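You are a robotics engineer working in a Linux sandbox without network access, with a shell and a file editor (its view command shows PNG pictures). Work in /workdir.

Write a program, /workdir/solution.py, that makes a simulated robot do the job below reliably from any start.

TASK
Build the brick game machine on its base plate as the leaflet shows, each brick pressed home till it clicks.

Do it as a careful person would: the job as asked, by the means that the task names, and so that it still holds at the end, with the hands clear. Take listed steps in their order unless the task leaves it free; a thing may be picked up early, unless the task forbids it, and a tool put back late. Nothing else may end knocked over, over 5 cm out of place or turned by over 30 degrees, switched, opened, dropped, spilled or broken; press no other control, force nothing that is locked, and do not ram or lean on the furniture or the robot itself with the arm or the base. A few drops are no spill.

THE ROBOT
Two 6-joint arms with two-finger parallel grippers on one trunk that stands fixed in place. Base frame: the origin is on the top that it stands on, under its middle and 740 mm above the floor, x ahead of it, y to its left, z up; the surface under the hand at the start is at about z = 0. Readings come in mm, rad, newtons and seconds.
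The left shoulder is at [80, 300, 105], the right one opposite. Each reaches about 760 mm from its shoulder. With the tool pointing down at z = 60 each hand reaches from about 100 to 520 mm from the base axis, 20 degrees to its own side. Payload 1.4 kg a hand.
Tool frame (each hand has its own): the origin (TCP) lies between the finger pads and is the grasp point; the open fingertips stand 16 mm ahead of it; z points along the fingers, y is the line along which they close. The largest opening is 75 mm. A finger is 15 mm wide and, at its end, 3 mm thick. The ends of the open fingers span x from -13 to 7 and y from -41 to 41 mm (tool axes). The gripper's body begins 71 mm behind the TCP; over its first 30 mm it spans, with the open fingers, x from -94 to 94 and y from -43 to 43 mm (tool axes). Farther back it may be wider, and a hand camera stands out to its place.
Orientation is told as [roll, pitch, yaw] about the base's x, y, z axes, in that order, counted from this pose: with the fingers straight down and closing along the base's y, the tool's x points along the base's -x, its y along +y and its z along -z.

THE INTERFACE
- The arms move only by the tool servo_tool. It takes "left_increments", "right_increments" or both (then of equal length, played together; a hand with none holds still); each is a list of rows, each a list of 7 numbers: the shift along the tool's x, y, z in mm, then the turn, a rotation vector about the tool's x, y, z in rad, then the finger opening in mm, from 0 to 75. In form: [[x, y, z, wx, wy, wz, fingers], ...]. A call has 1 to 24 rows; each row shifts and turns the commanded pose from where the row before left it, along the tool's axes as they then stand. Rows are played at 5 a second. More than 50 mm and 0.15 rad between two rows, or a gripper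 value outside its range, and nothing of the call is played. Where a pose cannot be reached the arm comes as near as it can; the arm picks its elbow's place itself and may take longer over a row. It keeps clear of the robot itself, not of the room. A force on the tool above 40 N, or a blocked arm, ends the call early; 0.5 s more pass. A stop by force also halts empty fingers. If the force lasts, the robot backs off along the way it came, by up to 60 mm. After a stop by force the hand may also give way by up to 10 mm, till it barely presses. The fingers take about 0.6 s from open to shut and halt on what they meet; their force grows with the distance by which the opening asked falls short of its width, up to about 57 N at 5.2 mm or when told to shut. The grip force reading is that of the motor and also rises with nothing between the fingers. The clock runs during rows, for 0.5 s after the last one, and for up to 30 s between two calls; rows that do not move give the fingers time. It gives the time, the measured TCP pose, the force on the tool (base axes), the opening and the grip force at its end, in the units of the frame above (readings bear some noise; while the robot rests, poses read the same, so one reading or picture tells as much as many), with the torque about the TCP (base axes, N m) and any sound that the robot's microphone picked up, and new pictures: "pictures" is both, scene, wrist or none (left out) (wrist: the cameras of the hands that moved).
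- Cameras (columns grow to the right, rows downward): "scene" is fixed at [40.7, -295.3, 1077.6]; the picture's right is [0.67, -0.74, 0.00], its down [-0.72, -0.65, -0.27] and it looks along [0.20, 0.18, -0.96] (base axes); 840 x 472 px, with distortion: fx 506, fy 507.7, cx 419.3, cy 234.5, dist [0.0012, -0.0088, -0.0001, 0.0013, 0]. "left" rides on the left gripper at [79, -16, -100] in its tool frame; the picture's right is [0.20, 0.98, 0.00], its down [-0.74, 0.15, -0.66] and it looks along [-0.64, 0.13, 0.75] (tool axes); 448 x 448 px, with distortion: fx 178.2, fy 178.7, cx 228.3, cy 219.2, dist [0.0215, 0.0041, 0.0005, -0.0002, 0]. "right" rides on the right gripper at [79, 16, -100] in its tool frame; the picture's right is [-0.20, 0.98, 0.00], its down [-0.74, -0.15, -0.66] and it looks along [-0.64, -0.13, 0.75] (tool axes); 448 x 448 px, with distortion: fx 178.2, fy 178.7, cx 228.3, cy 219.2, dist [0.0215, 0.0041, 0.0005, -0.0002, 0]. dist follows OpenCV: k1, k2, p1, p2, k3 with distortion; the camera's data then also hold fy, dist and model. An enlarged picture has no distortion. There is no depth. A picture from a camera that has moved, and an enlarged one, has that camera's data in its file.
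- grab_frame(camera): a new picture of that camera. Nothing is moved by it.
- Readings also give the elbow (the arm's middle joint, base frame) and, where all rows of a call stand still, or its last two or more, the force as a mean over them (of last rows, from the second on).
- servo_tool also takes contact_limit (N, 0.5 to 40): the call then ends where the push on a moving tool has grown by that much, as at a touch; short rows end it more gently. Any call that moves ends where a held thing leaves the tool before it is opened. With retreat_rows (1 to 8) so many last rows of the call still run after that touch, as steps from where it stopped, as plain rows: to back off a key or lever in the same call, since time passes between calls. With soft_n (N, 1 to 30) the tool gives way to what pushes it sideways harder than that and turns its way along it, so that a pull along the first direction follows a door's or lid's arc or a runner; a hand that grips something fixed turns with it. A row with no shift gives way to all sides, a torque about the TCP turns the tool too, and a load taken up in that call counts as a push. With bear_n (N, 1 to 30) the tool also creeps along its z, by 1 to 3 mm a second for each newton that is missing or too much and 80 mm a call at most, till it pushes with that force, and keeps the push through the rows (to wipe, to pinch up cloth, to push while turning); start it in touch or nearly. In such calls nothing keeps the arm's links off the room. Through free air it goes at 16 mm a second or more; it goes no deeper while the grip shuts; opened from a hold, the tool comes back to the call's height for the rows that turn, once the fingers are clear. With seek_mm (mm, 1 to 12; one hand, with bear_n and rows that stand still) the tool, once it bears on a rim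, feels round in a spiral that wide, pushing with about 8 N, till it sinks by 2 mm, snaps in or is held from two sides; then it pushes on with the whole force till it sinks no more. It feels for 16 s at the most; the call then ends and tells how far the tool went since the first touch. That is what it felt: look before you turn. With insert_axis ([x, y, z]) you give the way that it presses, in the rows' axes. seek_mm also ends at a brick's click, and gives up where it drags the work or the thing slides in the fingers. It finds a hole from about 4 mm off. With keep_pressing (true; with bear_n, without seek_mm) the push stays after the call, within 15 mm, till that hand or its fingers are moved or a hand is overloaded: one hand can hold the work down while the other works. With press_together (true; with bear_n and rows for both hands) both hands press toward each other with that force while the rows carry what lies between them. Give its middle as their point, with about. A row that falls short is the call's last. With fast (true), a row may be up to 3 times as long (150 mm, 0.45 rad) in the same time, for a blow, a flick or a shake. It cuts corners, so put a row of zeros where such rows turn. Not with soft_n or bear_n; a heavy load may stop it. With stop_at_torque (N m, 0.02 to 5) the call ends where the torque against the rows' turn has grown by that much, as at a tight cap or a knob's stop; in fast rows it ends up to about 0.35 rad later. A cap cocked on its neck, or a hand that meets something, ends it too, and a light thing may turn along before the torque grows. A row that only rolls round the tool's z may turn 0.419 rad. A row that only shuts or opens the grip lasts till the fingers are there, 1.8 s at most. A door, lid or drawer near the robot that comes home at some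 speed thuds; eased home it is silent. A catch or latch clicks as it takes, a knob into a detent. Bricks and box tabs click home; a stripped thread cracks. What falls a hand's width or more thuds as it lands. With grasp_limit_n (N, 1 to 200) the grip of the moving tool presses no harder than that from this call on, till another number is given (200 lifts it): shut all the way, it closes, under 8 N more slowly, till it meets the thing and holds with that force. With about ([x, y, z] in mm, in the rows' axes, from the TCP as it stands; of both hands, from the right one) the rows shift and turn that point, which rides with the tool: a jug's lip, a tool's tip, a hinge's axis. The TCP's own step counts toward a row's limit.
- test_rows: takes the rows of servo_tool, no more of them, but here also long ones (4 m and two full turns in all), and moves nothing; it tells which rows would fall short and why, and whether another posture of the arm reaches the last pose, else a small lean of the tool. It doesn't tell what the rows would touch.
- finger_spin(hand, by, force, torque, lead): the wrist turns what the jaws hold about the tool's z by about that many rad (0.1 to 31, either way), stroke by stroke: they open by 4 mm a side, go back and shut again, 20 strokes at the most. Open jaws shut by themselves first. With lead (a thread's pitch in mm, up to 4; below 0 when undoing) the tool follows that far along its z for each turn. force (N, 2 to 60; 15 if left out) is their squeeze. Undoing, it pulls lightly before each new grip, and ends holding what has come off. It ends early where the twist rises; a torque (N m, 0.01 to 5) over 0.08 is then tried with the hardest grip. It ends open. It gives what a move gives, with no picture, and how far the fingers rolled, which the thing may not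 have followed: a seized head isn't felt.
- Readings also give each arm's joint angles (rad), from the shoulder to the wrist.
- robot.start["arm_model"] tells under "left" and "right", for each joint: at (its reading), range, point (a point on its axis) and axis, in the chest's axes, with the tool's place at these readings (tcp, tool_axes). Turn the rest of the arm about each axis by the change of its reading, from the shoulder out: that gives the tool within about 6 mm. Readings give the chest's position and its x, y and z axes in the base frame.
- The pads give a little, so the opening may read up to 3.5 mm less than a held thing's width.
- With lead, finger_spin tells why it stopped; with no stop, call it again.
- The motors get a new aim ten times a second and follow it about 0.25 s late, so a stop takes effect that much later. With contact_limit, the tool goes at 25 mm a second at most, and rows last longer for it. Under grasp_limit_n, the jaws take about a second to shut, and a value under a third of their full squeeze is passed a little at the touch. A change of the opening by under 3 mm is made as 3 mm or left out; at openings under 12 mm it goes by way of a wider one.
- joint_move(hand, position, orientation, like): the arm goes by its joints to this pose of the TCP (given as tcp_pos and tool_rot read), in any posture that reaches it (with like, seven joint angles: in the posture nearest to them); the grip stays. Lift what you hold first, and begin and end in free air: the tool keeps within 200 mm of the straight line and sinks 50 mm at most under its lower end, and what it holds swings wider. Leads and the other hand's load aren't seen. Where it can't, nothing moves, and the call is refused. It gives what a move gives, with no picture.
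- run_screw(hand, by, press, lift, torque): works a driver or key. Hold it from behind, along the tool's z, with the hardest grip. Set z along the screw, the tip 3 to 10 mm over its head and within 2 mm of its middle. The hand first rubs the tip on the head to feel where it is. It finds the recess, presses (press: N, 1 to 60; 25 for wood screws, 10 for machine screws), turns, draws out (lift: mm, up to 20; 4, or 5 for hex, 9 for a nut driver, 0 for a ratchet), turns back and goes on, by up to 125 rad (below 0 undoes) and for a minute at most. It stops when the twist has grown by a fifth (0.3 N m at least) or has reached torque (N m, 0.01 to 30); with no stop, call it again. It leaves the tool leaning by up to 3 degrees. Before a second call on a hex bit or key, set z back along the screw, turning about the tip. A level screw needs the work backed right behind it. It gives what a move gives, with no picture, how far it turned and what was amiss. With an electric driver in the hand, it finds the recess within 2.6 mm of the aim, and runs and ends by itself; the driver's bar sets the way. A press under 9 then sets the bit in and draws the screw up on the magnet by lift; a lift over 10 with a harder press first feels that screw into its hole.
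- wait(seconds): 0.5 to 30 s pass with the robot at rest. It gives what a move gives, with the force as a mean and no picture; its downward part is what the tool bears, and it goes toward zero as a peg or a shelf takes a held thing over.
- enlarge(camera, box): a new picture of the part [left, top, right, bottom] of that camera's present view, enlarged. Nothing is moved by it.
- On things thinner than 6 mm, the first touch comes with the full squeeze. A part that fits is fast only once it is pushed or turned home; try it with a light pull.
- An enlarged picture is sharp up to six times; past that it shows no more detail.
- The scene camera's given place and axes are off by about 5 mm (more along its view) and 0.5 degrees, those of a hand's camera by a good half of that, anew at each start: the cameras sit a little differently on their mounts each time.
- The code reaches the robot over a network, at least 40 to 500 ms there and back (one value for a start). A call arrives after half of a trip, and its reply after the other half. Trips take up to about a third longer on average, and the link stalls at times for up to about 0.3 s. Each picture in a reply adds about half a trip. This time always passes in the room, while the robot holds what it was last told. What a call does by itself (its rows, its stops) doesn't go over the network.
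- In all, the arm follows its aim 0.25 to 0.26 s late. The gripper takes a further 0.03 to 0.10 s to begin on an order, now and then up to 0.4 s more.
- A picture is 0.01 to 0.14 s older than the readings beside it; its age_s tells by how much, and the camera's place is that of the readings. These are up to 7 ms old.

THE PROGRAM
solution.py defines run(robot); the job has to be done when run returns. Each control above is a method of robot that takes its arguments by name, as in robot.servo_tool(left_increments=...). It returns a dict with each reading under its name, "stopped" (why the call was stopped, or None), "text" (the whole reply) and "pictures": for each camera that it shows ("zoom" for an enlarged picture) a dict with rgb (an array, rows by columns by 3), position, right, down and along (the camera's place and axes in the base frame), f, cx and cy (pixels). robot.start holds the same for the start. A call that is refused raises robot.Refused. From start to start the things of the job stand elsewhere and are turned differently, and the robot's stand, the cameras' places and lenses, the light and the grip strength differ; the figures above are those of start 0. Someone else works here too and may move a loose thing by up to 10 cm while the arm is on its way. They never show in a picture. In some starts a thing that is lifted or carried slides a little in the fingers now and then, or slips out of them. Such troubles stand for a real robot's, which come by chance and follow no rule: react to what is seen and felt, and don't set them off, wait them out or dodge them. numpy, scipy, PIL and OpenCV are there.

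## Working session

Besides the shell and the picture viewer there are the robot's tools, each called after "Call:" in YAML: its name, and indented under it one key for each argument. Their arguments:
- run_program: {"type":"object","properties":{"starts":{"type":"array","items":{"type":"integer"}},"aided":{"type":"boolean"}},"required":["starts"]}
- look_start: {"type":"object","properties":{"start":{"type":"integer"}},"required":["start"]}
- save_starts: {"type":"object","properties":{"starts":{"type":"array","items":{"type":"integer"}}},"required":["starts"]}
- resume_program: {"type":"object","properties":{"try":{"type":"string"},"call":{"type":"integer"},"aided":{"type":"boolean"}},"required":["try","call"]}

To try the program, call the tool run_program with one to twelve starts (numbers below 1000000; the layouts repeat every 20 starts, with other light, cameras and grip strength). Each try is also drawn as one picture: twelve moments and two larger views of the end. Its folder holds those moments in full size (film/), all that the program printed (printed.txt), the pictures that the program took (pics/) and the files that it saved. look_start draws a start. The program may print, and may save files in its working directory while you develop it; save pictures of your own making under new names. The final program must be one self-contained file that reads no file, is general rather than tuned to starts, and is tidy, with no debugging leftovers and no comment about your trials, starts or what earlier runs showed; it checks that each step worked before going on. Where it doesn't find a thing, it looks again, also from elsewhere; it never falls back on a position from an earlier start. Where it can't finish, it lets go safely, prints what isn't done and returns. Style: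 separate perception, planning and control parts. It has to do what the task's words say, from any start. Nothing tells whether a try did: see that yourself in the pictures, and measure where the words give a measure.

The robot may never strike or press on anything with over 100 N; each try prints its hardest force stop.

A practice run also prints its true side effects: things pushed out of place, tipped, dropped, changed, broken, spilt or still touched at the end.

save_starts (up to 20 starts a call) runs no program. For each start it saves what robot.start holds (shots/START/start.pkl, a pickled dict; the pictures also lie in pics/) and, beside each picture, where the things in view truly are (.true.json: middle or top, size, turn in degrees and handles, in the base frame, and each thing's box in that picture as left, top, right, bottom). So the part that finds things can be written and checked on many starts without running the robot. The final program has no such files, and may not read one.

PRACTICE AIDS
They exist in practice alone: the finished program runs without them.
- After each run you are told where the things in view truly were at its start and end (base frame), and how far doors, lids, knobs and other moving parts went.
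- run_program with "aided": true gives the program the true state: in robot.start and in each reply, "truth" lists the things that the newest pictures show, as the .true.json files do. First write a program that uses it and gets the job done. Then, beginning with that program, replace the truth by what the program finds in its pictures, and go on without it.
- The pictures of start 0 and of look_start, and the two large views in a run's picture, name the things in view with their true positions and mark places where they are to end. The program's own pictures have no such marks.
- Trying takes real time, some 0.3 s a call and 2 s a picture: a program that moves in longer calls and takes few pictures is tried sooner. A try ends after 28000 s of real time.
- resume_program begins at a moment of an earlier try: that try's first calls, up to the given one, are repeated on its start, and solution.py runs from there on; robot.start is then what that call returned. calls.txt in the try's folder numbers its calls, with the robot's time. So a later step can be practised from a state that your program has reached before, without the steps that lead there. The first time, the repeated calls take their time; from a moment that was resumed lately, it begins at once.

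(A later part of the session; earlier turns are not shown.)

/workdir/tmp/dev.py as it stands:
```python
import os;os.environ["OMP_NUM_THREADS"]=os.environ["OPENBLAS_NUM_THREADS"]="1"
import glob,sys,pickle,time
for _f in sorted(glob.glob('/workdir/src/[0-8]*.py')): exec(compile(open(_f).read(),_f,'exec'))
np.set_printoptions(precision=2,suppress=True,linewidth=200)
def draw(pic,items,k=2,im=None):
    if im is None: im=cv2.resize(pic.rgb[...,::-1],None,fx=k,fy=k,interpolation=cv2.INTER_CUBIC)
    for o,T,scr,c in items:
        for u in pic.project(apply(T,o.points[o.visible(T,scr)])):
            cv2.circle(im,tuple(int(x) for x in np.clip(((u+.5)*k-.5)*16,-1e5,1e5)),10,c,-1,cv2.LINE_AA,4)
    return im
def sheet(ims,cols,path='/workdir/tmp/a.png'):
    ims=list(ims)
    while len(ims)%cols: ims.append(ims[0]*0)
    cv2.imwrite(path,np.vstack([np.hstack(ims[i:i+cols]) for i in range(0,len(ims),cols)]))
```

```bash
cd /workdir; cat src/80_job.py tmp/xlib.py tmp/x.py
```

```text
# =============================================================================
# The job
# =============================================================================

class Job:
    """Works through the leaflet, part by part."""

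    TRIES = 16

    def __init__(self, robot):
        self.station = Station(robot)
        self.arms, self.world = self.station.arms, self.station.world
        self.troubles = Setback, robot.Refused
        self.loose = 0         # parts that have yet to click
        self.newest = None     # the part that was put on last, until it is made fast
        self.unsettled = False  # whether something was heard to pop or fall

    @property
    def missing(self):
        built = self.world.model.shape.parts if self.world.model else ()
        return [part for part in LEAFLET[1:] if part not in built]

    def persist(self, step, *arguments):
        """Repeats a step until it tells that it is done, tidying up after each setback."""
        for _ in range(self.TRIES):
            try:
                if step(*arguments):
                    return
            except self.troubles as trouble:
                print(f"Setback: {trouble}")
                self.recover(isinstance(trouble, ModelMoved))
        raise Setback("too many tries have failed")

    def recover(self, model_moved=False):
        """Gets the hands empty and into free air."""
        for _ in range(3):
            try:
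                for arm in self.station.working_arm_first():
                    self.free_hand(arm)
                self.station.last_driven = None
                if model_moved:
                    self.station.find_model()
                    self.station.inspect_model()
                return
            except self.troubles as trouble:
                print(f"Setback: {trouble}")

    def free_hand(self, arm):
        if arm.held and arm.opening > 5:
            arm.relax()
            arm.rise(30)
            set_down(self.station, arm, spots_as_held(self.arms, self.world, arm))
            return
        lost, arm.held = arm.held, None
        if self.station.space(arm).room_clearance(arm.q, arm.opening) < 12:
            arm.relax()
            arm.grip(min(arm.opening + 5, FULL_OPENING))
            arm.rise(30)
        if lost:
            self.station.look_around(np.r_[apply(arm.tool, lost.centre)[:2], BOARD_HEIGHT], lost.kind)

    def prepare(self):
        self.station.survey()
        self.world.model.frame = best_heading(self.arms, self.world)
        return True

    def advance(self, tried):
        """Moves a piece on its way to the next place of the model; tells whether it is there."""
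        part = self.missing[0]
        self.world.settle()
        moves = itertools.islice(Planner(self.arms, self.world, part, tried).moves(), 60)
        move = next(filter(self.station.can_take, moves), None)
        if move is None:
            self.station.search_table(part.kind)
            return False
        arm = move.arm
        tried.append(move)
        pick_up(self.station, move)
        if move.spot is not None:
            set_down(self.station, arm, [move.spot, *spots_as_held(self.arms, self.world, arm)])
            return False
        _, target = Planner(self.arms, self.world, part).seat(arm, inverse(arm.held.frame), move.grasp.release, True)
        if target is None:
            raise Setback(f"the {part.kind.name} cannot be seated as it is held")
        try:
            Seating(self.station, arm, part, target).run()
        except self.troubles:
            if part in self.missing:
                raise
            self.recover()
        self.newest = part
        return True

    def listen(self):
        """Counts in the sounds since the last time. A part that comes loose pops once for each that bears it."""
        sounds = self.station.sounds
        pops = [sound for sound, _ in itertools.groupby(sounds)].count("pop")
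        self.loose = max(self.loose + pops - sounds.count("click"), int(sounds[-1:] == ["pop"]))
        self.unsettled |= any(sound != "click" for sound in sounds)
        sounds.clear()

    def press_home(self, spots, owed):
        """Presses on one spot after the other as long as more than so many clicks are owed."""
        while spots and self.loose > owed:
            press_with_fingertips(self.station, spots.pop(0))
            self.listen()
        return True

    def make_fast(self, part):
        """Gets the click that a new part owes. The bearer of a jutting part is pressed down again in any case."""
        clicked, owed = "click" in self.station.sounds, self.loose
        self.loose += 1
        self.listen()
        spots = sorted(pressing_spots(self.world.model.shape.parts),
                       key=lambda spot: (clicked or spot.part is not part, part.step - spot.part.step > 1, juts_out(spot.part)))
        own = [spot for spot in spots if spot.part is part]
        if juts_out(part):
            self.persist(self.press_home, [] if clicked else list(own), owed)
            spots = [spot for spot in spots if clicked or spot not in own]
            self.persist(self.press_home, [spots.pop(0)], -1)
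        self.persist(self.press_home, spots[:6], owed)

    def inspect(self):
        count = len(self.missing)
        self.station.inspect_model()
        self.loose, self.unsettled = max(0, self.loose + count - len(self.missing)), False
        return True

    def build(self):
        self.persist(self.prepare)
        for _ in range(2 * len(LEAFLET)):
            owed = self.loose
            self.persist(self.advance, [])
            self.make_fast(self.newest)
            print(f"Step {self.newest.step}: the {self.newest.kind.name} is on")
            if not self.missing:
                self.persist(self.press_home, list(pressing_spots(self.world.model.shape.parts)), 0)
            if self.loose > owed or self.unsettled or not self.missing:
                self.persist(self.inspect)
            if not self.missing:
                return

    def finish(self):
        self.recover()
        for arm in self.arms:
            self.station.park(arm)

    def report(self):
        if self.loose:
            print(f"Not done: {self.loose} of the parts were not heard to click")
        for part in self.missing:
            print(f"Not done: the {part.kind.name} of step {part.step} is not built in")


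def run(robot):
    job = Job(robot)
    for stage in (job.build, job.finish):
        try:
            stage()
        except Exception as trouble:
            print(f"Giving up: {trouble}")
    job.report()

import pickle,time,traceback,builtins
np.set_printoptions(precision=2,suppress=True,linewidth=220)
LOGF=open('dev.txt','w');REC=dict(pulses=[],views=[],fits=[]);NOW=dict(t=0,call=0,pic=0)
def log(*a): builtins.print(f"[{NOW['t']:.0f} c{NOW['call']} v{len(REC['views'])-1}]",*a,file=LOGF,flush=True)
def print(*a):
    log('PRINT',*a)
    if not str(a[0]).startswith(('Step','Not done: the','Setback')): builtins.print(f"{NOW['t']:.0f}",*a)
class Spy:
    def __init__(s,r):
        s.r=r;s.start=dict(r.start)
        if RESUME: s.start['pictures']=pickle.load(open(f'/workdir/runs/{RESUME[0]}/rec.pkl','rb'))['start']['pictures']
        s.Refused=r.Refused
    def __getattr__(s,n):
        def f(**k):
            if NOW['t']>LIMIT: raise KeyboardInterrupt
            x=getattr(s.r,n)(**k);NOW['call']+=1;NOW['t']=x.get('t',NOW['t'])
            if x.get('heard'): log('HEARD',x['heard'],'|',[f.name for f in traceback.extract_stack() if f.name not in ('_','f','play')][-2:])
            elif 'heard' in x['text']: log('LOSTSOUND',n,x['text'][-200:])
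            if x.get('stopped'): log('STOPPED',x['stopped'],[l for l in x['text'].split('\n') if not l.startswith(('left','right','chest','t:'))])
            if 'out of reach' in x['text']: log('SHORT',[l for l in x['text'].split('\n') if 'out of reach' in l],[f.name for f in traceback.extract_stack() if f.name not in ('_','f','play')][-3:])
            return x
        return f
def wrapm(owner,name):
    def deco(w):
        old=getattr(owner,name) if owner else globals()[name]
        def f(*a,**k): return w(old,*a,**k)
        setattr(owner,name,f) if owner else globals().__setitem__(name,f)
    return deco
DEG=np.array([1,1,1,57.3,57.3,57.3])
def desc(t): return f"{t.kind.name} {t.centre.round()} y{np.degrees(heading(t.frame)):.0f} t{np.degrees(np.arccos(np.clip(t.frame[2,2],-1,1))):.0f} s{t.score:.2f}"
@wrapm(Arm,'take')
def _(o,a,area):
    v=o(a,area);d=dict(v.data);d['rgb']=cv2.imencode('.jpg',d['rgb'],[cv2.IMWRITE_JPEG_QUALITY,97,cv2.IMWRITE_JPEG_SAMPLING_FACTOR,cv2.IMWRITE_JPEG_SAMPLING_FACTOR_444])[1]
    w=JOB[0].world
    REC['views'].append(dict(data=d,hand=a.hand,q=v.q,camera=v.camera,mount=a.calibration.mount,opening=v.opening,board=w.board and w.board.low,model=w.model and (w.model.frame.copy(),len(w.model.shape.parts))));return v
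@wrapm(Arm,'nudge')
def _(o,a,e,J):
    q=a.q.copy();K=(a.bands.copy(),a.stiction.copy());aims=[];p=a.play
    a.play=lambda A,*r:(aims.append(np.array(A)),p(A,*r))
    try:o(a,e,J)
    finally:del a.play
    REC['pulses'].append((a.hand,q,aims[0]-q,a.q-q,K,e))
@wrapm(None,'refit')
def _(o,p,t,c,f=()):
    r=o(p,t,c,f);REC['fits'].append((len(REC['views'])-1,t.kind.name,len(t.shape.parts),t.frame.copy(),c,r.frame.copy(),r.score,[x.extremes for x in f]));return r
@wrapm(None,'pieces_in')
def _(o,v,*a):
    r=o(v,*a)
    if JOB[0].world.pieces:log('  found',[desc(t) for t in r if t.score>.4])
    return r
@wrapm(None,'mount_from_fingertips')
def _(o,v):
    r=o(v);log('mount',round(r[1],2));return r
@wrapm(Job,'prepare')
def _(o,j):
    r=o(j);log('board',j.world.board.low,'offsets',[a.calibration.offsets*1e3 for a in j.arms])
    for t in j.world.things:log('  ',desc(t))
    return r
@wrapm(None,'pick_up')
def _(o,s,m):
    log(f'PICK #{LEAFLET.index(JOB[0].missing[0])}',desc(m.piece),m.arm.hand,f'own {s.space(m.arm).own_clearance(m.arm.calibration.solve(m.piece.frame@m.grasp.tool),m.grasp.opening):.0f} cost {m.cost:.1f} facing {m.grasp.facing} pitch {m.grasp.pitch:.2f} studs {m.grasp.on_studs} skew {norm(m.grasp.skew):.2f}',None if m.spot is None else m.spot[:3,3].round());snap()
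    o(s,m);log('  held',m.arm.opening,f'{m.arm.held.score:.2f}',twist_between(inverse(m.grasp.tool),m.arm.held.frame)*DEG)
@wrapm(None,'close_in')
def _(o,a,p,g,m):
    n=len(REC['pulses']);o(a,p,g,m);log('  grasp err',twist_between(p.frame@g.tool,a.tool)*DEG,'pulses',len(REC['pulses'])-n,f"s{REC['fits'][-1][6]:.2f}")
@wrapm(Seating,'observe')
def _(o,s,*a):
    o(s,*a);log('    ',[f.name for f in traceback.extract_stack() if f.name not in ('_','f','clicks')][-1][:5],getattr(s.arm,'asked',0),'miss',s.miss*DEG,f'{s.arm.held.score:.2f} {s.model.score:.2f}','F',s.arm.force,'W',s.seat[:3,3].round(1),(s.model.frame[2,:2]*57).round(1),f'd{norm(s.ranging.sights[-1])-s.ranging.distance:.1f}');s.arm.asked=0
@wrapm(Seating,'run')
def _(o,s):
    r=o(s);log('SEATED',s.part.kind.name);return r
@wrapm(None,'press_with_fingertips')
def _(o,s,p):
    n=len(s.sounds);o(s,p);log('FINGERTIP',p.part.kind.name,p.top.round(),'click' in s.sounds[n:])
@wrapm(Arm,'press')
def _(o,a,p,f,*t):
    o(a,p,f,*t);a.asked=f
    if not a.held: log('     tip',f,'F',a.force,apply(inverse(JOB[0].world.model.frame)@a.tool,p).round(1))
@wrapm(Seating,'let_go')
def _(o,s):
    o(s)
    if DEVLOOK: s.arm.look(s.model.extremes)
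@wrapm(Job,'prepare')
def _(o,j):
    if RESUME is None: return o(j)
    R=pickle.load(open(f'/workdir/runs/{RESUME[0]}/rec.pkl','rb'));restore(j,R['snaps'][RESUME[1]]);NOW['call']=RESUME[1];return True
@wrapm(Job,'build')
def _(o,j):
    try:o(j)
    except Exception as e:
        if not isinstance(e,Setback):print(traceback.format_exc()[-900:])
        raise
@wrapm(Arm,'allows')
def _(o,*a):
    r=o(*a);log('  allows',r);return r
@wrapm(None,'likeliest_offset')
def _(o,f):
    r=o(f)
    if f:log('    offset',r,'after',f[-1])
    return r
for _n in ('look_around','search_table','find_model','inspect_model'):
    @wrapm(Station,_n)
    def _(o,*a,_n=_n):
        log(_n);return o(*a)
JOB=[];SNAPS={}
@wrapm(Job,'__init__')
def _(o,j,r): o(j,r);JOB.append(j)
def snap():
    j=JOB[0];w=j.world
    SNAPS[NOW['call']]=pickle.loads(pickle.dumps(dict(arms=[dict(aim=a.aim,push=a.push,bands=a.bands,stiction=a.stiction,fingers=a.fingers,given_mount=a.given_mount,mount=a.calibration.mount,offsets=a.calibration.offsets,q=a.q) for a in j.arms],board=w.board.low,model=(w.model.frame,len(w.model.shape.parts)),pieces=[(p.kind.name,p.frame) for p in w.pieces])))
def restore(j,S):
    for a,d in zip(j.arms,S['arms']):
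        d=dict(d);a.calibration.mount=d.pop('mount');a.calibration.offsets=d.pop('offsets');a.__dict__.update(d)
    w=j.world;w.board=Board(S['board'],S['board']+BOARD_SIZE);w.model=Thing(model_shape(LEAFLET[:S['model'][1]]),S['model'][0]);K={k.name:k for k in KIT}
    w.pieces=[Thing(piece_shape(K[n]),f,.8) for n,f in S['pieces']]
@wrapm(None,'run')
def _(o,robot):
    try: o(Spy(robot))
    except KeyboardInterrupt: print('LIMIT')
    except Exception: print(traceback.format_exc()[-900:])
    finally:
        builtins.print('built',17-len(JOB[0].missing),'t',round(NOW['t']),'cpu',round(time.process_time()));REC['snaps']=SNAPS;REC['start']=robot.start
        size=len(pickle.dumps(REC))
        for v in REC['views']:
            if size<36e6: break
            old=v['data']['rgb'];v['data']['rgb']=cv2.imencode('.jpg',cv2.imdecode(old,1),[cv2.IMWRITE_JPEG_QUALITY,80])[1];size-=len(old)-len(v['data']['rgb'])
        pickle.dump(REC,open('rec.pkl','wb'))
LIMIT=3600;RESUME=None;DEVLOOK=False
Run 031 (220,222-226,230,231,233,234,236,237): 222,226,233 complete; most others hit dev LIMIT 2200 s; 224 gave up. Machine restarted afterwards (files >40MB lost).
```

```bash
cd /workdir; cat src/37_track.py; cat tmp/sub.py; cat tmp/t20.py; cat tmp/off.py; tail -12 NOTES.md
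```

```text
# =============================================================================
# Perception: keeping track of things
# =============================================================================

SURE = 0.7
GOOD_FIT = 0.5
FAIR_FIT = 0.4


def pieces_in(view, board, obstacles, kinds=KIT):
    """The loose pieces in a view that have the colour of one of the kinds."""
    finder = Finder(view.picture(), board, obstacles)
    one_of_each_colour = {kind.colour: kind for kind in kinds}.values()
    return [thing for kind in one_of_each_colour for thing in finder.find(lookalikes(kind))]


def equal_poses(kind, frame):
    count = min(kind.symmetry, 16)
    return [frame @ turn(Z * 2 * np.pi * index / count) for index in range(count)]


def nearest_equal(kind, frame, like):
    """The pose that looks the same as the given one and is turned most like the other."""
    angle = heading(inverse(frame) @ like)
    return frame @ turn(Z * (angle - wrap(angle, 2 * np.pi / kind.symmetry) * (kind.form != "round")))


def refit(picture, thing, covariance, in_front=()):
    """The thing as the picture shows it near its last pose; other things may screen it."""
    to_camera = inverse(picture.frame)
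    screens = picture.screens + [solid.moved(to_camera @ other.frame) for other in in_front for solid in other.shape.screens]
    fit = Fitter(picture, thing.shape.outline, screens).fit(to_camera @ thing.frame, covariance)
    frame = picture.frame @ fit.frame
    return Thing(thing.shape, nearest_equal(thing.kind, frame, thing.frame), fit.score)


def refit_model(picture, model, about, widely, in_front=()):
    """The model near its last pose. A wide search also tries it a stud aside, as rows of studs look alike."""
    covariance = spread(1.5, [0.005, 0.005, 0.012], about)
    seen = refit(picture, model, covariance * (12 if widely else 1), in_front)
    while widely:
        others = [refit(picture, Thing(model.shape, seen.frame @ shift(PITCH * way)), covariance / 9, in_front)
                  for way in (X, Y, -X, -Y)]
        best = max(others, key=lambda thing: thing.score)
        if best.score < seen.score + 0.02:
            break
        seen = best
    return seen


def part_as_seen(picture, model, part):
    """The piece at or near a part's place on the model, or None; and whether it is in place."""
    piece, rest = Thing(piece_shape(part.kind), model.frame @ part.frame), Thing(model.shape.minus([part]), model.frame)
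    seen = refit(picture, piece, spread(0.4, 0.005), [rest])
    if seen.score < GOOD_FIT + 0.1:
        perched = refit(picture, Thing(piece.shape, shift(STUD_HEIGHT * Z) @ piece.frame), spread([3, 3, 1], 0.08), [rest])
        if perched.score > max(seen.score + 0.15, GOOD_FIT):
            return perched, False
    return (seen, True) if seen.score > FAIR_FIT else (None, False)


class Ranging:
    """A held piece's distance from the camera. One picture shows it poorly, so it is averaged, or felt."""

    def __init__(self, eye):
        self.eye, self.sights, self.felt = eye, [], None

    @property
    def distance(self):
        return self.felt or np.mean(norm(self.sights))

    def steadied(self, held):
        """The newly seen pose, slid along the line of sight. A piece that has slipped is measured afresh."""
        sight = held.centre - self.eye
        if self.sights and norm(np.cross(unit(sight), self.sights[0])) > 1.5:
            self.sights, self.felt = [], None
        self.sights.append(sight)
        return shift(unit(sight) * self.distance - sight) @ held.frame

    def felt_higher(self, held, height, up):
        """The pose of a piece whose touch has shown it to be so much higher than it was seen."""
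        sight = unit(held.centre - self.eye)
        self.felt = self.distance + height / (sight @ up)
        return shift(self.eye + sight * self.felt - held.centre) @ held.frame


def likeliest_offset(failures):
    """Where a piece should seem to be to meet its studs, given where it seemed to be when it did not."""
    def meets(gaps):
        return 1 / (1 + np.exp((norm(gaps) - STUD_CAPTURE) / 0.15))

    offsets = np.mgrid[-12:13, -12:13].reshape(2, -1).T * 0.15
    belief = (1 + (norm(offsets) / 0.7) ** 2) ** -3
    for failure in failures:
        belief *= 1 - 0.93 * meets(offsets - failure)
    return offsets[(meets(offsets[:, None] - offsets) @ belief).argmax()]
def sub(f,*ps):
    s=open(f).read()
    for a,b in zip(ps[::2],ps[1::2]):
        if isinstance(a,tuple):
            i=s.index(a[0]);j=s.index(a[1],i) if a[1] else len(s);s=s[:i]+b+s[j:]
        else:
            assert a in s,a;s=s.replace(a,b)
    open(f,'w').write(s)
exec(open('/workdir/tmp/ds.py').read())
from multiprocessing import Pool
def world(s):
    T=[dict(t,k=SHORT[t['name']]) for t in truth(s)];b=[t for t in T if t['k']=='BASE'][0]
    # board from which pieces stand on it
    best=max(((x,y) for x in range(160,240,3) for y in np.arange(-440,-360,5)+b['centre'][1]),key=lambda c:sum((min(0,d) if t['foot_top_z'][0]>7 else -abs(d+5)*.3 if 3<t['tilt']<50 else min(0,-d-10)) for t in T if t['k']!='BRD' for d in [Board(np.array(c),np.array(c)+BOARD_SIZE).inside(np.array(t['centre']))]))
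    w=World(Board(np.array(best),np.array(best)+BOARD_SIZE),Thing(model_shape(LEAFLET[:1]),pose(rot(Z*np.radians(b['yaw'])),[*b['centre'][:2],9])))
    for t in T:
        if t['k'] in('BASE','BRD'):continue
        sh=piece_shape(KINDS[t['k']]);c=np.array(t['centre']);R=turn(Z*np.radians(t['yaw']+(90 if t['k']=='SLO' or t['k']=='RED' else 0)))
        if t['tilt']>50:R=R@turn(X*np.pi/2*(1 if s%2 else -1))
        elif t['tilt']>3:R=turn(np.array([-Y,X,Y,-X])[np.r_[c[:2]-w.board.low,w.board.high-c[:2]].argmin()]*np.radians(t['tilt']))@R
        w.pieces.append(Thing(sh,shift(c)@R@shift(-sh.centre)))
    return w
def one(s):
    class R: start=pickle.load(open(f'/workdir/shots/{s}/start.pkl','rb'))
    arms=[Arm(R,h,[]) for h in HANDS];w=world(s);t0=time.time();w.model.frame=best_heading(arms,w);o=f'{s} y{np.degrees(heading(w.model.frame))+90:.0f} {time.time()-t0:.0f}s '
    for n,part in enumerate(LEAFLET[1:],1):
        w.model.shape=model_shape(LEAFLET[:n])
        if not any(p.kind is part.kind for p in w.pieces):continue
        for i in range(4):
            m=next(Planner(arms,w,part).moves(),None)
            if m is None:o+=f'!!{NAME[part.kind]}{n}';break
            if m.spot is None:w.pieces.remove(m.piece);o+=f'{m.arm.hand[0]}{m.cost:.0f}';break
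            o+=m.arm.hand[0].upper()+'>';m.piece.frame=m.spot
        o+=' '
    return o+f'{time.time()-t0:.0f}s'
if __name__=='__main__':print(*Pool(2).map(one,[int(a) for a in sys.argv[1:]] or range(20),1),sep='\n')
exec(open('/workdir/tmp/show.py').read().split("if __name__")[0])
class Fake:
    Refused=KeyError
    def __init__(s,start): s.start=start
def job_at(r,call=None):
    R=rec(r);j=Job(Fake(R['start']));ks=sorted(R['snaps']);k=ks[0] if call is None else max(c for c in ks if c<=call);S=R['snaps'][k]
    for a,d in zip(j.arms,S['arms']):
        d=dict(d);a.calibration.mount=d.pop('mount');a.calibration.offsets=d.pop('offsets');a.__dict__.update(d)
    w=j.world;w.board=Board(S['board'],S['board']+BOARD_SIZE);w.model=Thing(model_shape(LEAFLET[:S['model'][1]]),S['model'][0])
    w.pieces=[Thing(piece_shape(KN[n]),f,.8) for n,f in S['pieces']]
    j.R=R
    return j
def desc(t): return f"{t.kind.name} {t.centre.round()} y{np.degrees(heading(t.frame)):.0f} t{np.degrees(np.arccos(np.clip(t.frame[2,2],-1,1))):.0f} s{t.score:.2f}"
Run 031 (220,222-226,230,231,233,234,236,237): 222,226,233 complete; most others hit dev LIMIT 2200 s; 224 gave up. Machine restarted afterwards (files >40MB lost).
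```

```bash
cd /workdir; cat tmp/t74.py; cat tmp/t71.py; cat tmp/sm.py; cat tmp/lg.sh; ls runs | tail -20
```

```text
exec(open('/workdir/tmp/dev.py').read())
for n in (2,8,10,11,16,17):
    part=LEAFLET[n];kind=part.kind;mid=engaged_studs(part).mean(0);C=apply(inverse(part.frame),np.concatenate([apply(p.frame,p.kind.solid.corners) for p in LEAFLET[:n]]))
    print(n,mid)
    for facing,yaw,width in facings(kind):
        if facing%2==0:continue
        for pad,low in ([(5,8.5),(4,11.)] if kind.height>10 else [(2,1.5)]):
          for share in ((1,.6) if norm(mid)>1 else (1,)):
            o=[]
            for pitch in np.arange(-0.75,0.5,.15):
                tool=tool_pose(mid*share,yaw,pitch)@shift([-.5,0,pad-TIP]);tool[2,3]+=low-tip_corners(tool)[:,2].min()
                o.append(min(s.distance(apply(inverse(tool),C)).min() for s in finger_solids(width-8,2)))
            print('  ',facing,low,share,np.round(o,1))
import sys;A=sys.argv[1:];sys.argv=sys.argv[:1]
exec(open('/workdir/tmp/show.py').read().split("if __name__")[0])
import inspect
src=open('src/35_find.py').read();i=src.index('def find_board');j=src.index('class Finder')
exec(src[i:j].replace('return Board(low, low + BOARD_SIZE)','return low,votes,match').replace('find_board','fb'))
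ims=[]
for r in A:
    R=rec(r);V=R['views'];n=next(i for i,v in enumerate(V) if v['board'] is not None)
    S=[v for v in V[2:n] if abs(v['data']['f']-V[4]['data']['f'])<25][:30]
    pl=Thing(model_shape(LEAFLET[:1]),V[n]['model'][0])
    low,votes,match=fb([picture(v) for v in S],pl);print(r,len(S),low,pl.centre.round(),match.max(0)[::10].round())
    for v in S[::6]:
        l,re_,b=chroma(picture(v));print('  ',v['hand'],np.percentile(b,[10,50,90]).round(2),np.percentile(re_+.52*b,[10,50,90]).round(2))
    ims.append(cv2.cvtColor(np.uint8(np.clip(128+votes*300,0,255))[::-1,::-1].copy(),cv2.COLOR_GRAY2BGR))
cv2.imwrite('tmp/a.png',np.vstack(ims))
import sys,glob,re
# compact story of each try: #part L/R (>relay) number=looks while landing, p=press look, C=click, X=pop, F=fingertip
SH={'does not lie':'lie','fell short':'short','lost from sight':'sight','fingers closed':'closed','not where it was':'moved','was not found':'nofind','cannot be seated':'noseat','askew':'askew','not heard to click':'noclick','held thing left':'DROP','force on the tool':'FORCE'}
for f in sorted(sum((glob.glob(f'/workdir/runs/{a}*/dev.txt') for a in sys.argv[1:]),[])):
    o=f.split('/')[-2][:3]+'_'+f.split('start')[-1][:-8]+':'
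    for l in open(f):
        if not l.startswith('['):continue
        t=l.split()[0][1:]
        if 'PICK' in l: o+=' '+re.search(r'#\d+',l)[0][1:]+('L' if ' left ' in l else 'R')+('' if l.strip().endswith('None') else '>')
        elif 'HEARD' in l: o+=l.split('HEARD ')[1].split('|')[0].strip().replace('click','C').replace('pop','X').replace(', ','')
        elif 'LOSTSOUND' in l:o+='?!'
        elif ' land ' in l and 'miss' in l:o+='~'
        elif ' push ' in l and 'miss' in l:o+='p'
        elif 'FINGERTIP' in l:o+='F' if 'True' in l else 'f!'
        elif 'PRINT' in l and 'Step' not in l and 'is not built' not in l:o+='{'+next((v for k,v in SH.items() if k in l),l.split('PRINT ')[1].strip().replace('Setback: ','').replace('the ','')[:30])+'}'
        elif l.strip().endswith(('look_around','search_table','find_model','inspect_model')):o+='('+l.split()[-1][:4]+')'
    o=re.sub('~+',lambda m:str(len(m[0])),o)
    o=re.sub(r' (\d+[LR])\dp*Cp(?= |$)',' .',o);o=re.sub(r'\. (?=\.)','.',o)
    o=re.sub(r'(.{6,}?)\1{2,}',lambda m:f'{m[1]}x{len(m[0])//len(m[1])}',o)
    print(o,'T',t)
# lg.sh RUN_START PART : log lines of that part
f=$(ls -d runs/${1%_*}*_start${1#*_} | tail -1)/dev.txt
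awk -v p="#$2 " '/PICK/{on=index($0,p)>0} on' $f | sed -e 's/  */ /g' -e 's/\[ /[/g' -e 's/ miss//' | cut -c1-${3:-150}
034_start275
034_start276
034_start277
034_start279
035_start4
036_start4
037_start301
037_start302
037_start303
037_start304
037_start308
037_start309
037_start311
037_start312
037_start314
037_start315
037_start316
037_start319
038_start315
039_start315
```

```bash
cd /workdir; python3 tmp/t74.py; python3 tmp/sm.py 037
```

```text
2 [0. 0. 0.]
   1 8.5 1 [ 8.7  8.3  7.4  6.   4.1  1.6 -0.1 -1.  -1.3]
   1 11.0 1 [ 9.1  9.   8.3  7.2  5.4  3.1  1.6  0.  -0.8]
   3 8.5 1 [ 3.9  5.7  7.1  8.3  9.4 10.3 10.8 10.8 10.2]
   3 11.0 1 [ 5.1  6.6  7.8  8.8  9.6 10.3 10.6 10.3  9.5]
8 [ 0. -0.  0.]
   1 8.5 1 [ 6.7  8.   7.4  6.   4.1  1.6 -0.1 -1.  -1.3]
   1 11.0 1 [ 9.   9.   8.3  7.2  5.4  3.1  1.6  0.  -0.8]
   3 8.5 1 [3.9 5.7 7.1 8.3 9.1 8.5 9.1 9.3 8.9]
   3 11.0 1 [ 5.1  6.6  7.8  8.8  9.6 10.3 10.6 10.3  9.5]
10 [0. 0. 0.]
   1 8.5 1 [ 8.7  8.3  7.4  6.   4.1  1.6 -0.1 -1.  -1.3]
   1 11.0 1 [ 9.1  9.   8.3  7.2  5.4  3.1  1.6  0.  -0.8]
   3 8.5 1 [ 3.9  5.7  7.1  8.3  9.4 10.3 10.8 10.8 10.2]
   3 11.0 1 [ 5.1  6.6  7.8  8.8  9.6 10.3 10.6 10.3  9.5]
11 [-0.  8.  0.]
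   1 1.5 1 [ 3.8  2.4  1.9  1.3  1.   0.6 -0.1 -0.5 -1.4]
   1 1.5 0.6 [ 2.1  1.7  1.8  1.9  1.9  1.   0.4 -0.4 -2.8]
   3 1.5 1 [0.2 0.6 1.  1.4 1.8 2.3 2.5 2.4 1.9]
   3 1.5 0.6 [2.5 3.3 3.9 4.3 3.  1.9 1.9 1.9 1.8]
16 [0. 8. 0.]
   1 8.5 1 [ 1.3  1.   0.7  0.3 -0.  -0.4 -0.5 -0.6 -0.7]
   1 8.5 0.6 [ 3.9  3.5  2.7  1.5  0.1 -0.4 -0.6 -0.8 -0.9]
   1 11.0 1 [ 1.7  1.5  1.2  0.8  0.4  0.  -0.  -0.1 -0.2]
   1 11.0 0.6 [ 4.4  4.2  3.6  2.7  1.2  0.  -0.1 -0.3 -0.5]
   3 8.5 1 [-0.8 -0.7 -0.1  0.7  1.5  2.3  2.9  3.2  3. ]
   3 8.5 0.6 [0.4 1.7 2.8 3.8 4.6 5.5 6.1 6.2 5.9]
   3 11.0 1 [-0.4 -0.   0.6  1.2  1.7  2.3  2.7  2.7  2.3]
   3 11.0 0.6 [1.6 2.6 3.5 4.2 4.9 5.5 5.9 5.8 5.2]
17 [0. 0. 0.]
   1 1.5 1 [3.  3.2 3.2 2.9 2.3 1.9 2.3 2.9 3.2]
   3 1.5 1 [3.  3.2 3.2 2.9 2.3 1.9 2.3 2.9 3.2]
037_301: 1R6ppp3ppppCF 2R(look){lie} 2R9ppppCF 3R6ppppCF 4R5ppCpp 5R3pppCpp 6R5ppCpp 7R6ppppCXFf!f!CF(insp) 8L> 8R5ppCpp 9R7ppCpp 10R5ppCpp 11R7pppppCF 12R{fingers did not come into line} 12R5ppppCFf! 13R7pCppf! 14R5ppCpp 15R6pppCpp 16R5pppppppp4pppppppp4ppppp{moved}(find)(insp)CF 17L> 17R3ppCpp(insp) T 1877
037_302: . 2R5ppCpp 3L4ppCpp 4R(look){lie} 4R4pppp3ppCpp 5R26ppppppppCF 6R> 6R5ppCpp 7L11ppppCF 8L> 8R6ppppCF 9R4ppCpp 10R3ppppCF 11R13pppp78{black 2x4 plate does not go on} 11R4pppp2ppppCF 12R5pppCppf! 13R3pp3pCppf! 14R7ppCpp 15R5pppppppp3pppp3ppppp10pppCpp 16R4pppp4pppp13pppppppp12pppppppp17pppppp4pppppppp4pppppppp11pppppppp24pppppppp5pppppppp{yellow 2x4 brick does not go o} 16R> 16R3ppppppCF 17L> 17R4ppCpp(insp) T 2361
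037_303: 1L8ppCpp 2L4ppppCF 3L8ppCpp 4L5ppppCF 5L3pCpp 6R5pCpp 7L4ppCpp 8L> 8R6ppCpp 9L7pppppCF 10R7ppCpp 11R5ppppCF 12L> 12R3X1ppppCFf!CF(insp) 13L4pCppf! 14R4ppCpp 15R6ppCpp 16R4ppXpCFf!f!CF(insp) 17L4ppCpp(insp) T 1622
037_304:{base plate was moved while it } 1R5pCpp 2R11ppppCF 3L7ppCpp 4R11ppppCF 5R> 5R4pCpp 6R>(look) 6R3pppCpp 7L7ppppCF 8L> 8R5ppCpp 9R5ppCpp 10R6ppCpp 11R4pppp4pppppppp3pppppppCp 12R6ppppCFf! 13R5pp4ppp4pppCFf! 14R4ppppCF 15R5ppCpp 16R6pppp11pppp5pppppppp4pppppp4ppppppppCF 17R8ppCpp(insp) T 1685
037_308: 1R5ppppCF 2R5ppCpp 3L6pppCpp 4R{fingers did not come into line} 4L33{left arm does not reach} 4R5ppCpp 5R5ppCpp 6R> 6R4pppCpp 7L7ppCpp 8L> 8R(look){lie} 8R5ppCpp 9R4ppCpp 10R5ppCpp 11R5pppp6pppppCF 12R> 12R{fingers did not come into line} 12R4ppCppf! 13R4ppCppf! 14R4ppCpp 15L> 15R3ppCpp 16R6ppppppppCF 17L> 17R5ppppCF(insp) T 1965
037_309: 1L6ppCpp 2L7ppCpp 3L5ppCpp 4L4pppp10ppCpp 5L4ppCpp 6R> 6R4pppCpp 7LX1C3ppCpp(insp) 8R> 8R4ppppCF 9R6ppCpp 10R4ppCpp 11R6pppppCF 12L{fingers did not come into line} 12L{sight} 12L5ppXp4ppp{moved}(find)(insp) 12R4p{model gave way}(find)(insp){The black 2x4 plate is not in }(look)(sear)(look)(searx9)(look)(sear)(look)(look)(sear){Giving up: too many tries have} T 2688
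037_311: 1L6ppCpp 2L5ppppCF 3L10ppCpp 4L8ppCpp 5R5pCpp 6L> 6R7pppp3ppppCp 7L7ppCpp 8L6ppppCF 9R5ppCpp 10R7ppCpp 11R5pppp4ppCpp 12L> 12R8ppCppf! 13R4pCppf! 14R4ppCpp 15L6ppCpp 16R6pppp4pppppppp3pppppppp9pppppp4pppppp4pppppppp5pppppppp4pppppppp6pppppppp5pppppppp7pppppppp{yellow 2x4 brick does not go o} 16R3pppp4pppp3ppppp13pppppppp2ppppppCF 17L8ppppppCF(insp) T 2081
037_312: 1R5ppCpp 2R(look){lie} 2L7ppppCF 3R4pppCpp 4R4ppCpp 5L4ppCpp 6R4pCpp 7R8ppCpp 8L8ppppCF 9R6ppCpp 10R5ppppf!CF 11R7ppppCpp 12R4ppppCFf! 13R5pp4ppp3pppCpf! 14R3ppppCF 15R21ppppCF 16R5pppppppp9pppppppp6pppppppp11pppppppp71{right arm does not reach}{shortx3}(sear)(look)(searx4)(look)(sear)(look){right arm was stopped: stopped} 16R5ppppppppCF 17R6ppCpp(insp) T 2822
037_314: 1R4ppCpp 2R8ppCpp 3R4ppCpp 4R4pCpp 5R6Cpp 6R> 6R> 6R6ppppCF 7R5ppCpp 8R4pCpp 9R5ppCpp 10R> 10R4pppCF 11R4ppCpp 12R>{closed} 12R>{lie} 12R> 12R4ppppCFf! 13R4ppCppf! 14R{sight} 14R4ppCpp 15R> 15R4ppppCF 16R5pppp4pppp11pppppppp18pppppppp8pppppp3ppppppppf!{moved}(find)(insp){The yellow 2x4 brick is not in}f!f!f!f!(insp)(searx16){Giving up: too many tries have}{noclick} T 3135
037_315:{FORCE} 1L5ppCpp 2L4ppCpp 3L5ppCpp 4L4ppppCpp . 6R4Cpp 7L7ppp5ppppCF 8L> 8R4ppppCF 9L5pppCpp 10R> 10L5ppCpp 11R6pppCpp 12R5pppCppf! 13L6pp4ppp4pCppf! 14R4ppCpp 15R4pppppf!f!f!f!f!f!(insp) 16R4pppppppp5pppp3ppppp4pppppp4pppppp6pppXp8pppppppp8ppppppppCFf!f!f!f!f!(insp) 17L3ppppCFf!f!f!f!CFf!f!f!XXXCXF(insp){The black 2x4 plate is not in }{The white 1x2 plate is not in }{The red round brick is not in }{The yellow 2x4 brick is not in}(look)(searx16){LIMIT} T 3601
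037_316: 1L7ppCpp 2L(look){lie} 2L4ppCpp 3L5ppCpp 4R5ppCpp 5R> 5L6ppppCF 6R>(look) 6R9ppppCF 7L4ppCpp 8L5ppCpp 9R6ppppCF 10R3ppCpp 11R4ppppppCpp 12R> 12L4ppCppf! 13L>{closed} 13L>(look){lie} 13R>{sight} 13L> 13R> 13L4pp5ppCppf! 14R3ppCpp 15R> 15R> 15R4ppppCF 16R6ppppppppCF 17L> 17L5ppCpp(insp) T 1849
037_319: 1L5ppCpp 2L6ppCpp 3L5ppCpp 4L4ppCpp 5L4ppCpp 6R5ppCpp 7L4ppCpp 8L> 8R5ppppC 9R7ppCpp 10R5ppCpp 11R6ppppppppCF 12L5ppCppf! 13L4pppCFf! 14R6ppCpp 15R10ppCpp 16R4ppppppCF 17L6ppCpp(insp) T 1322
```

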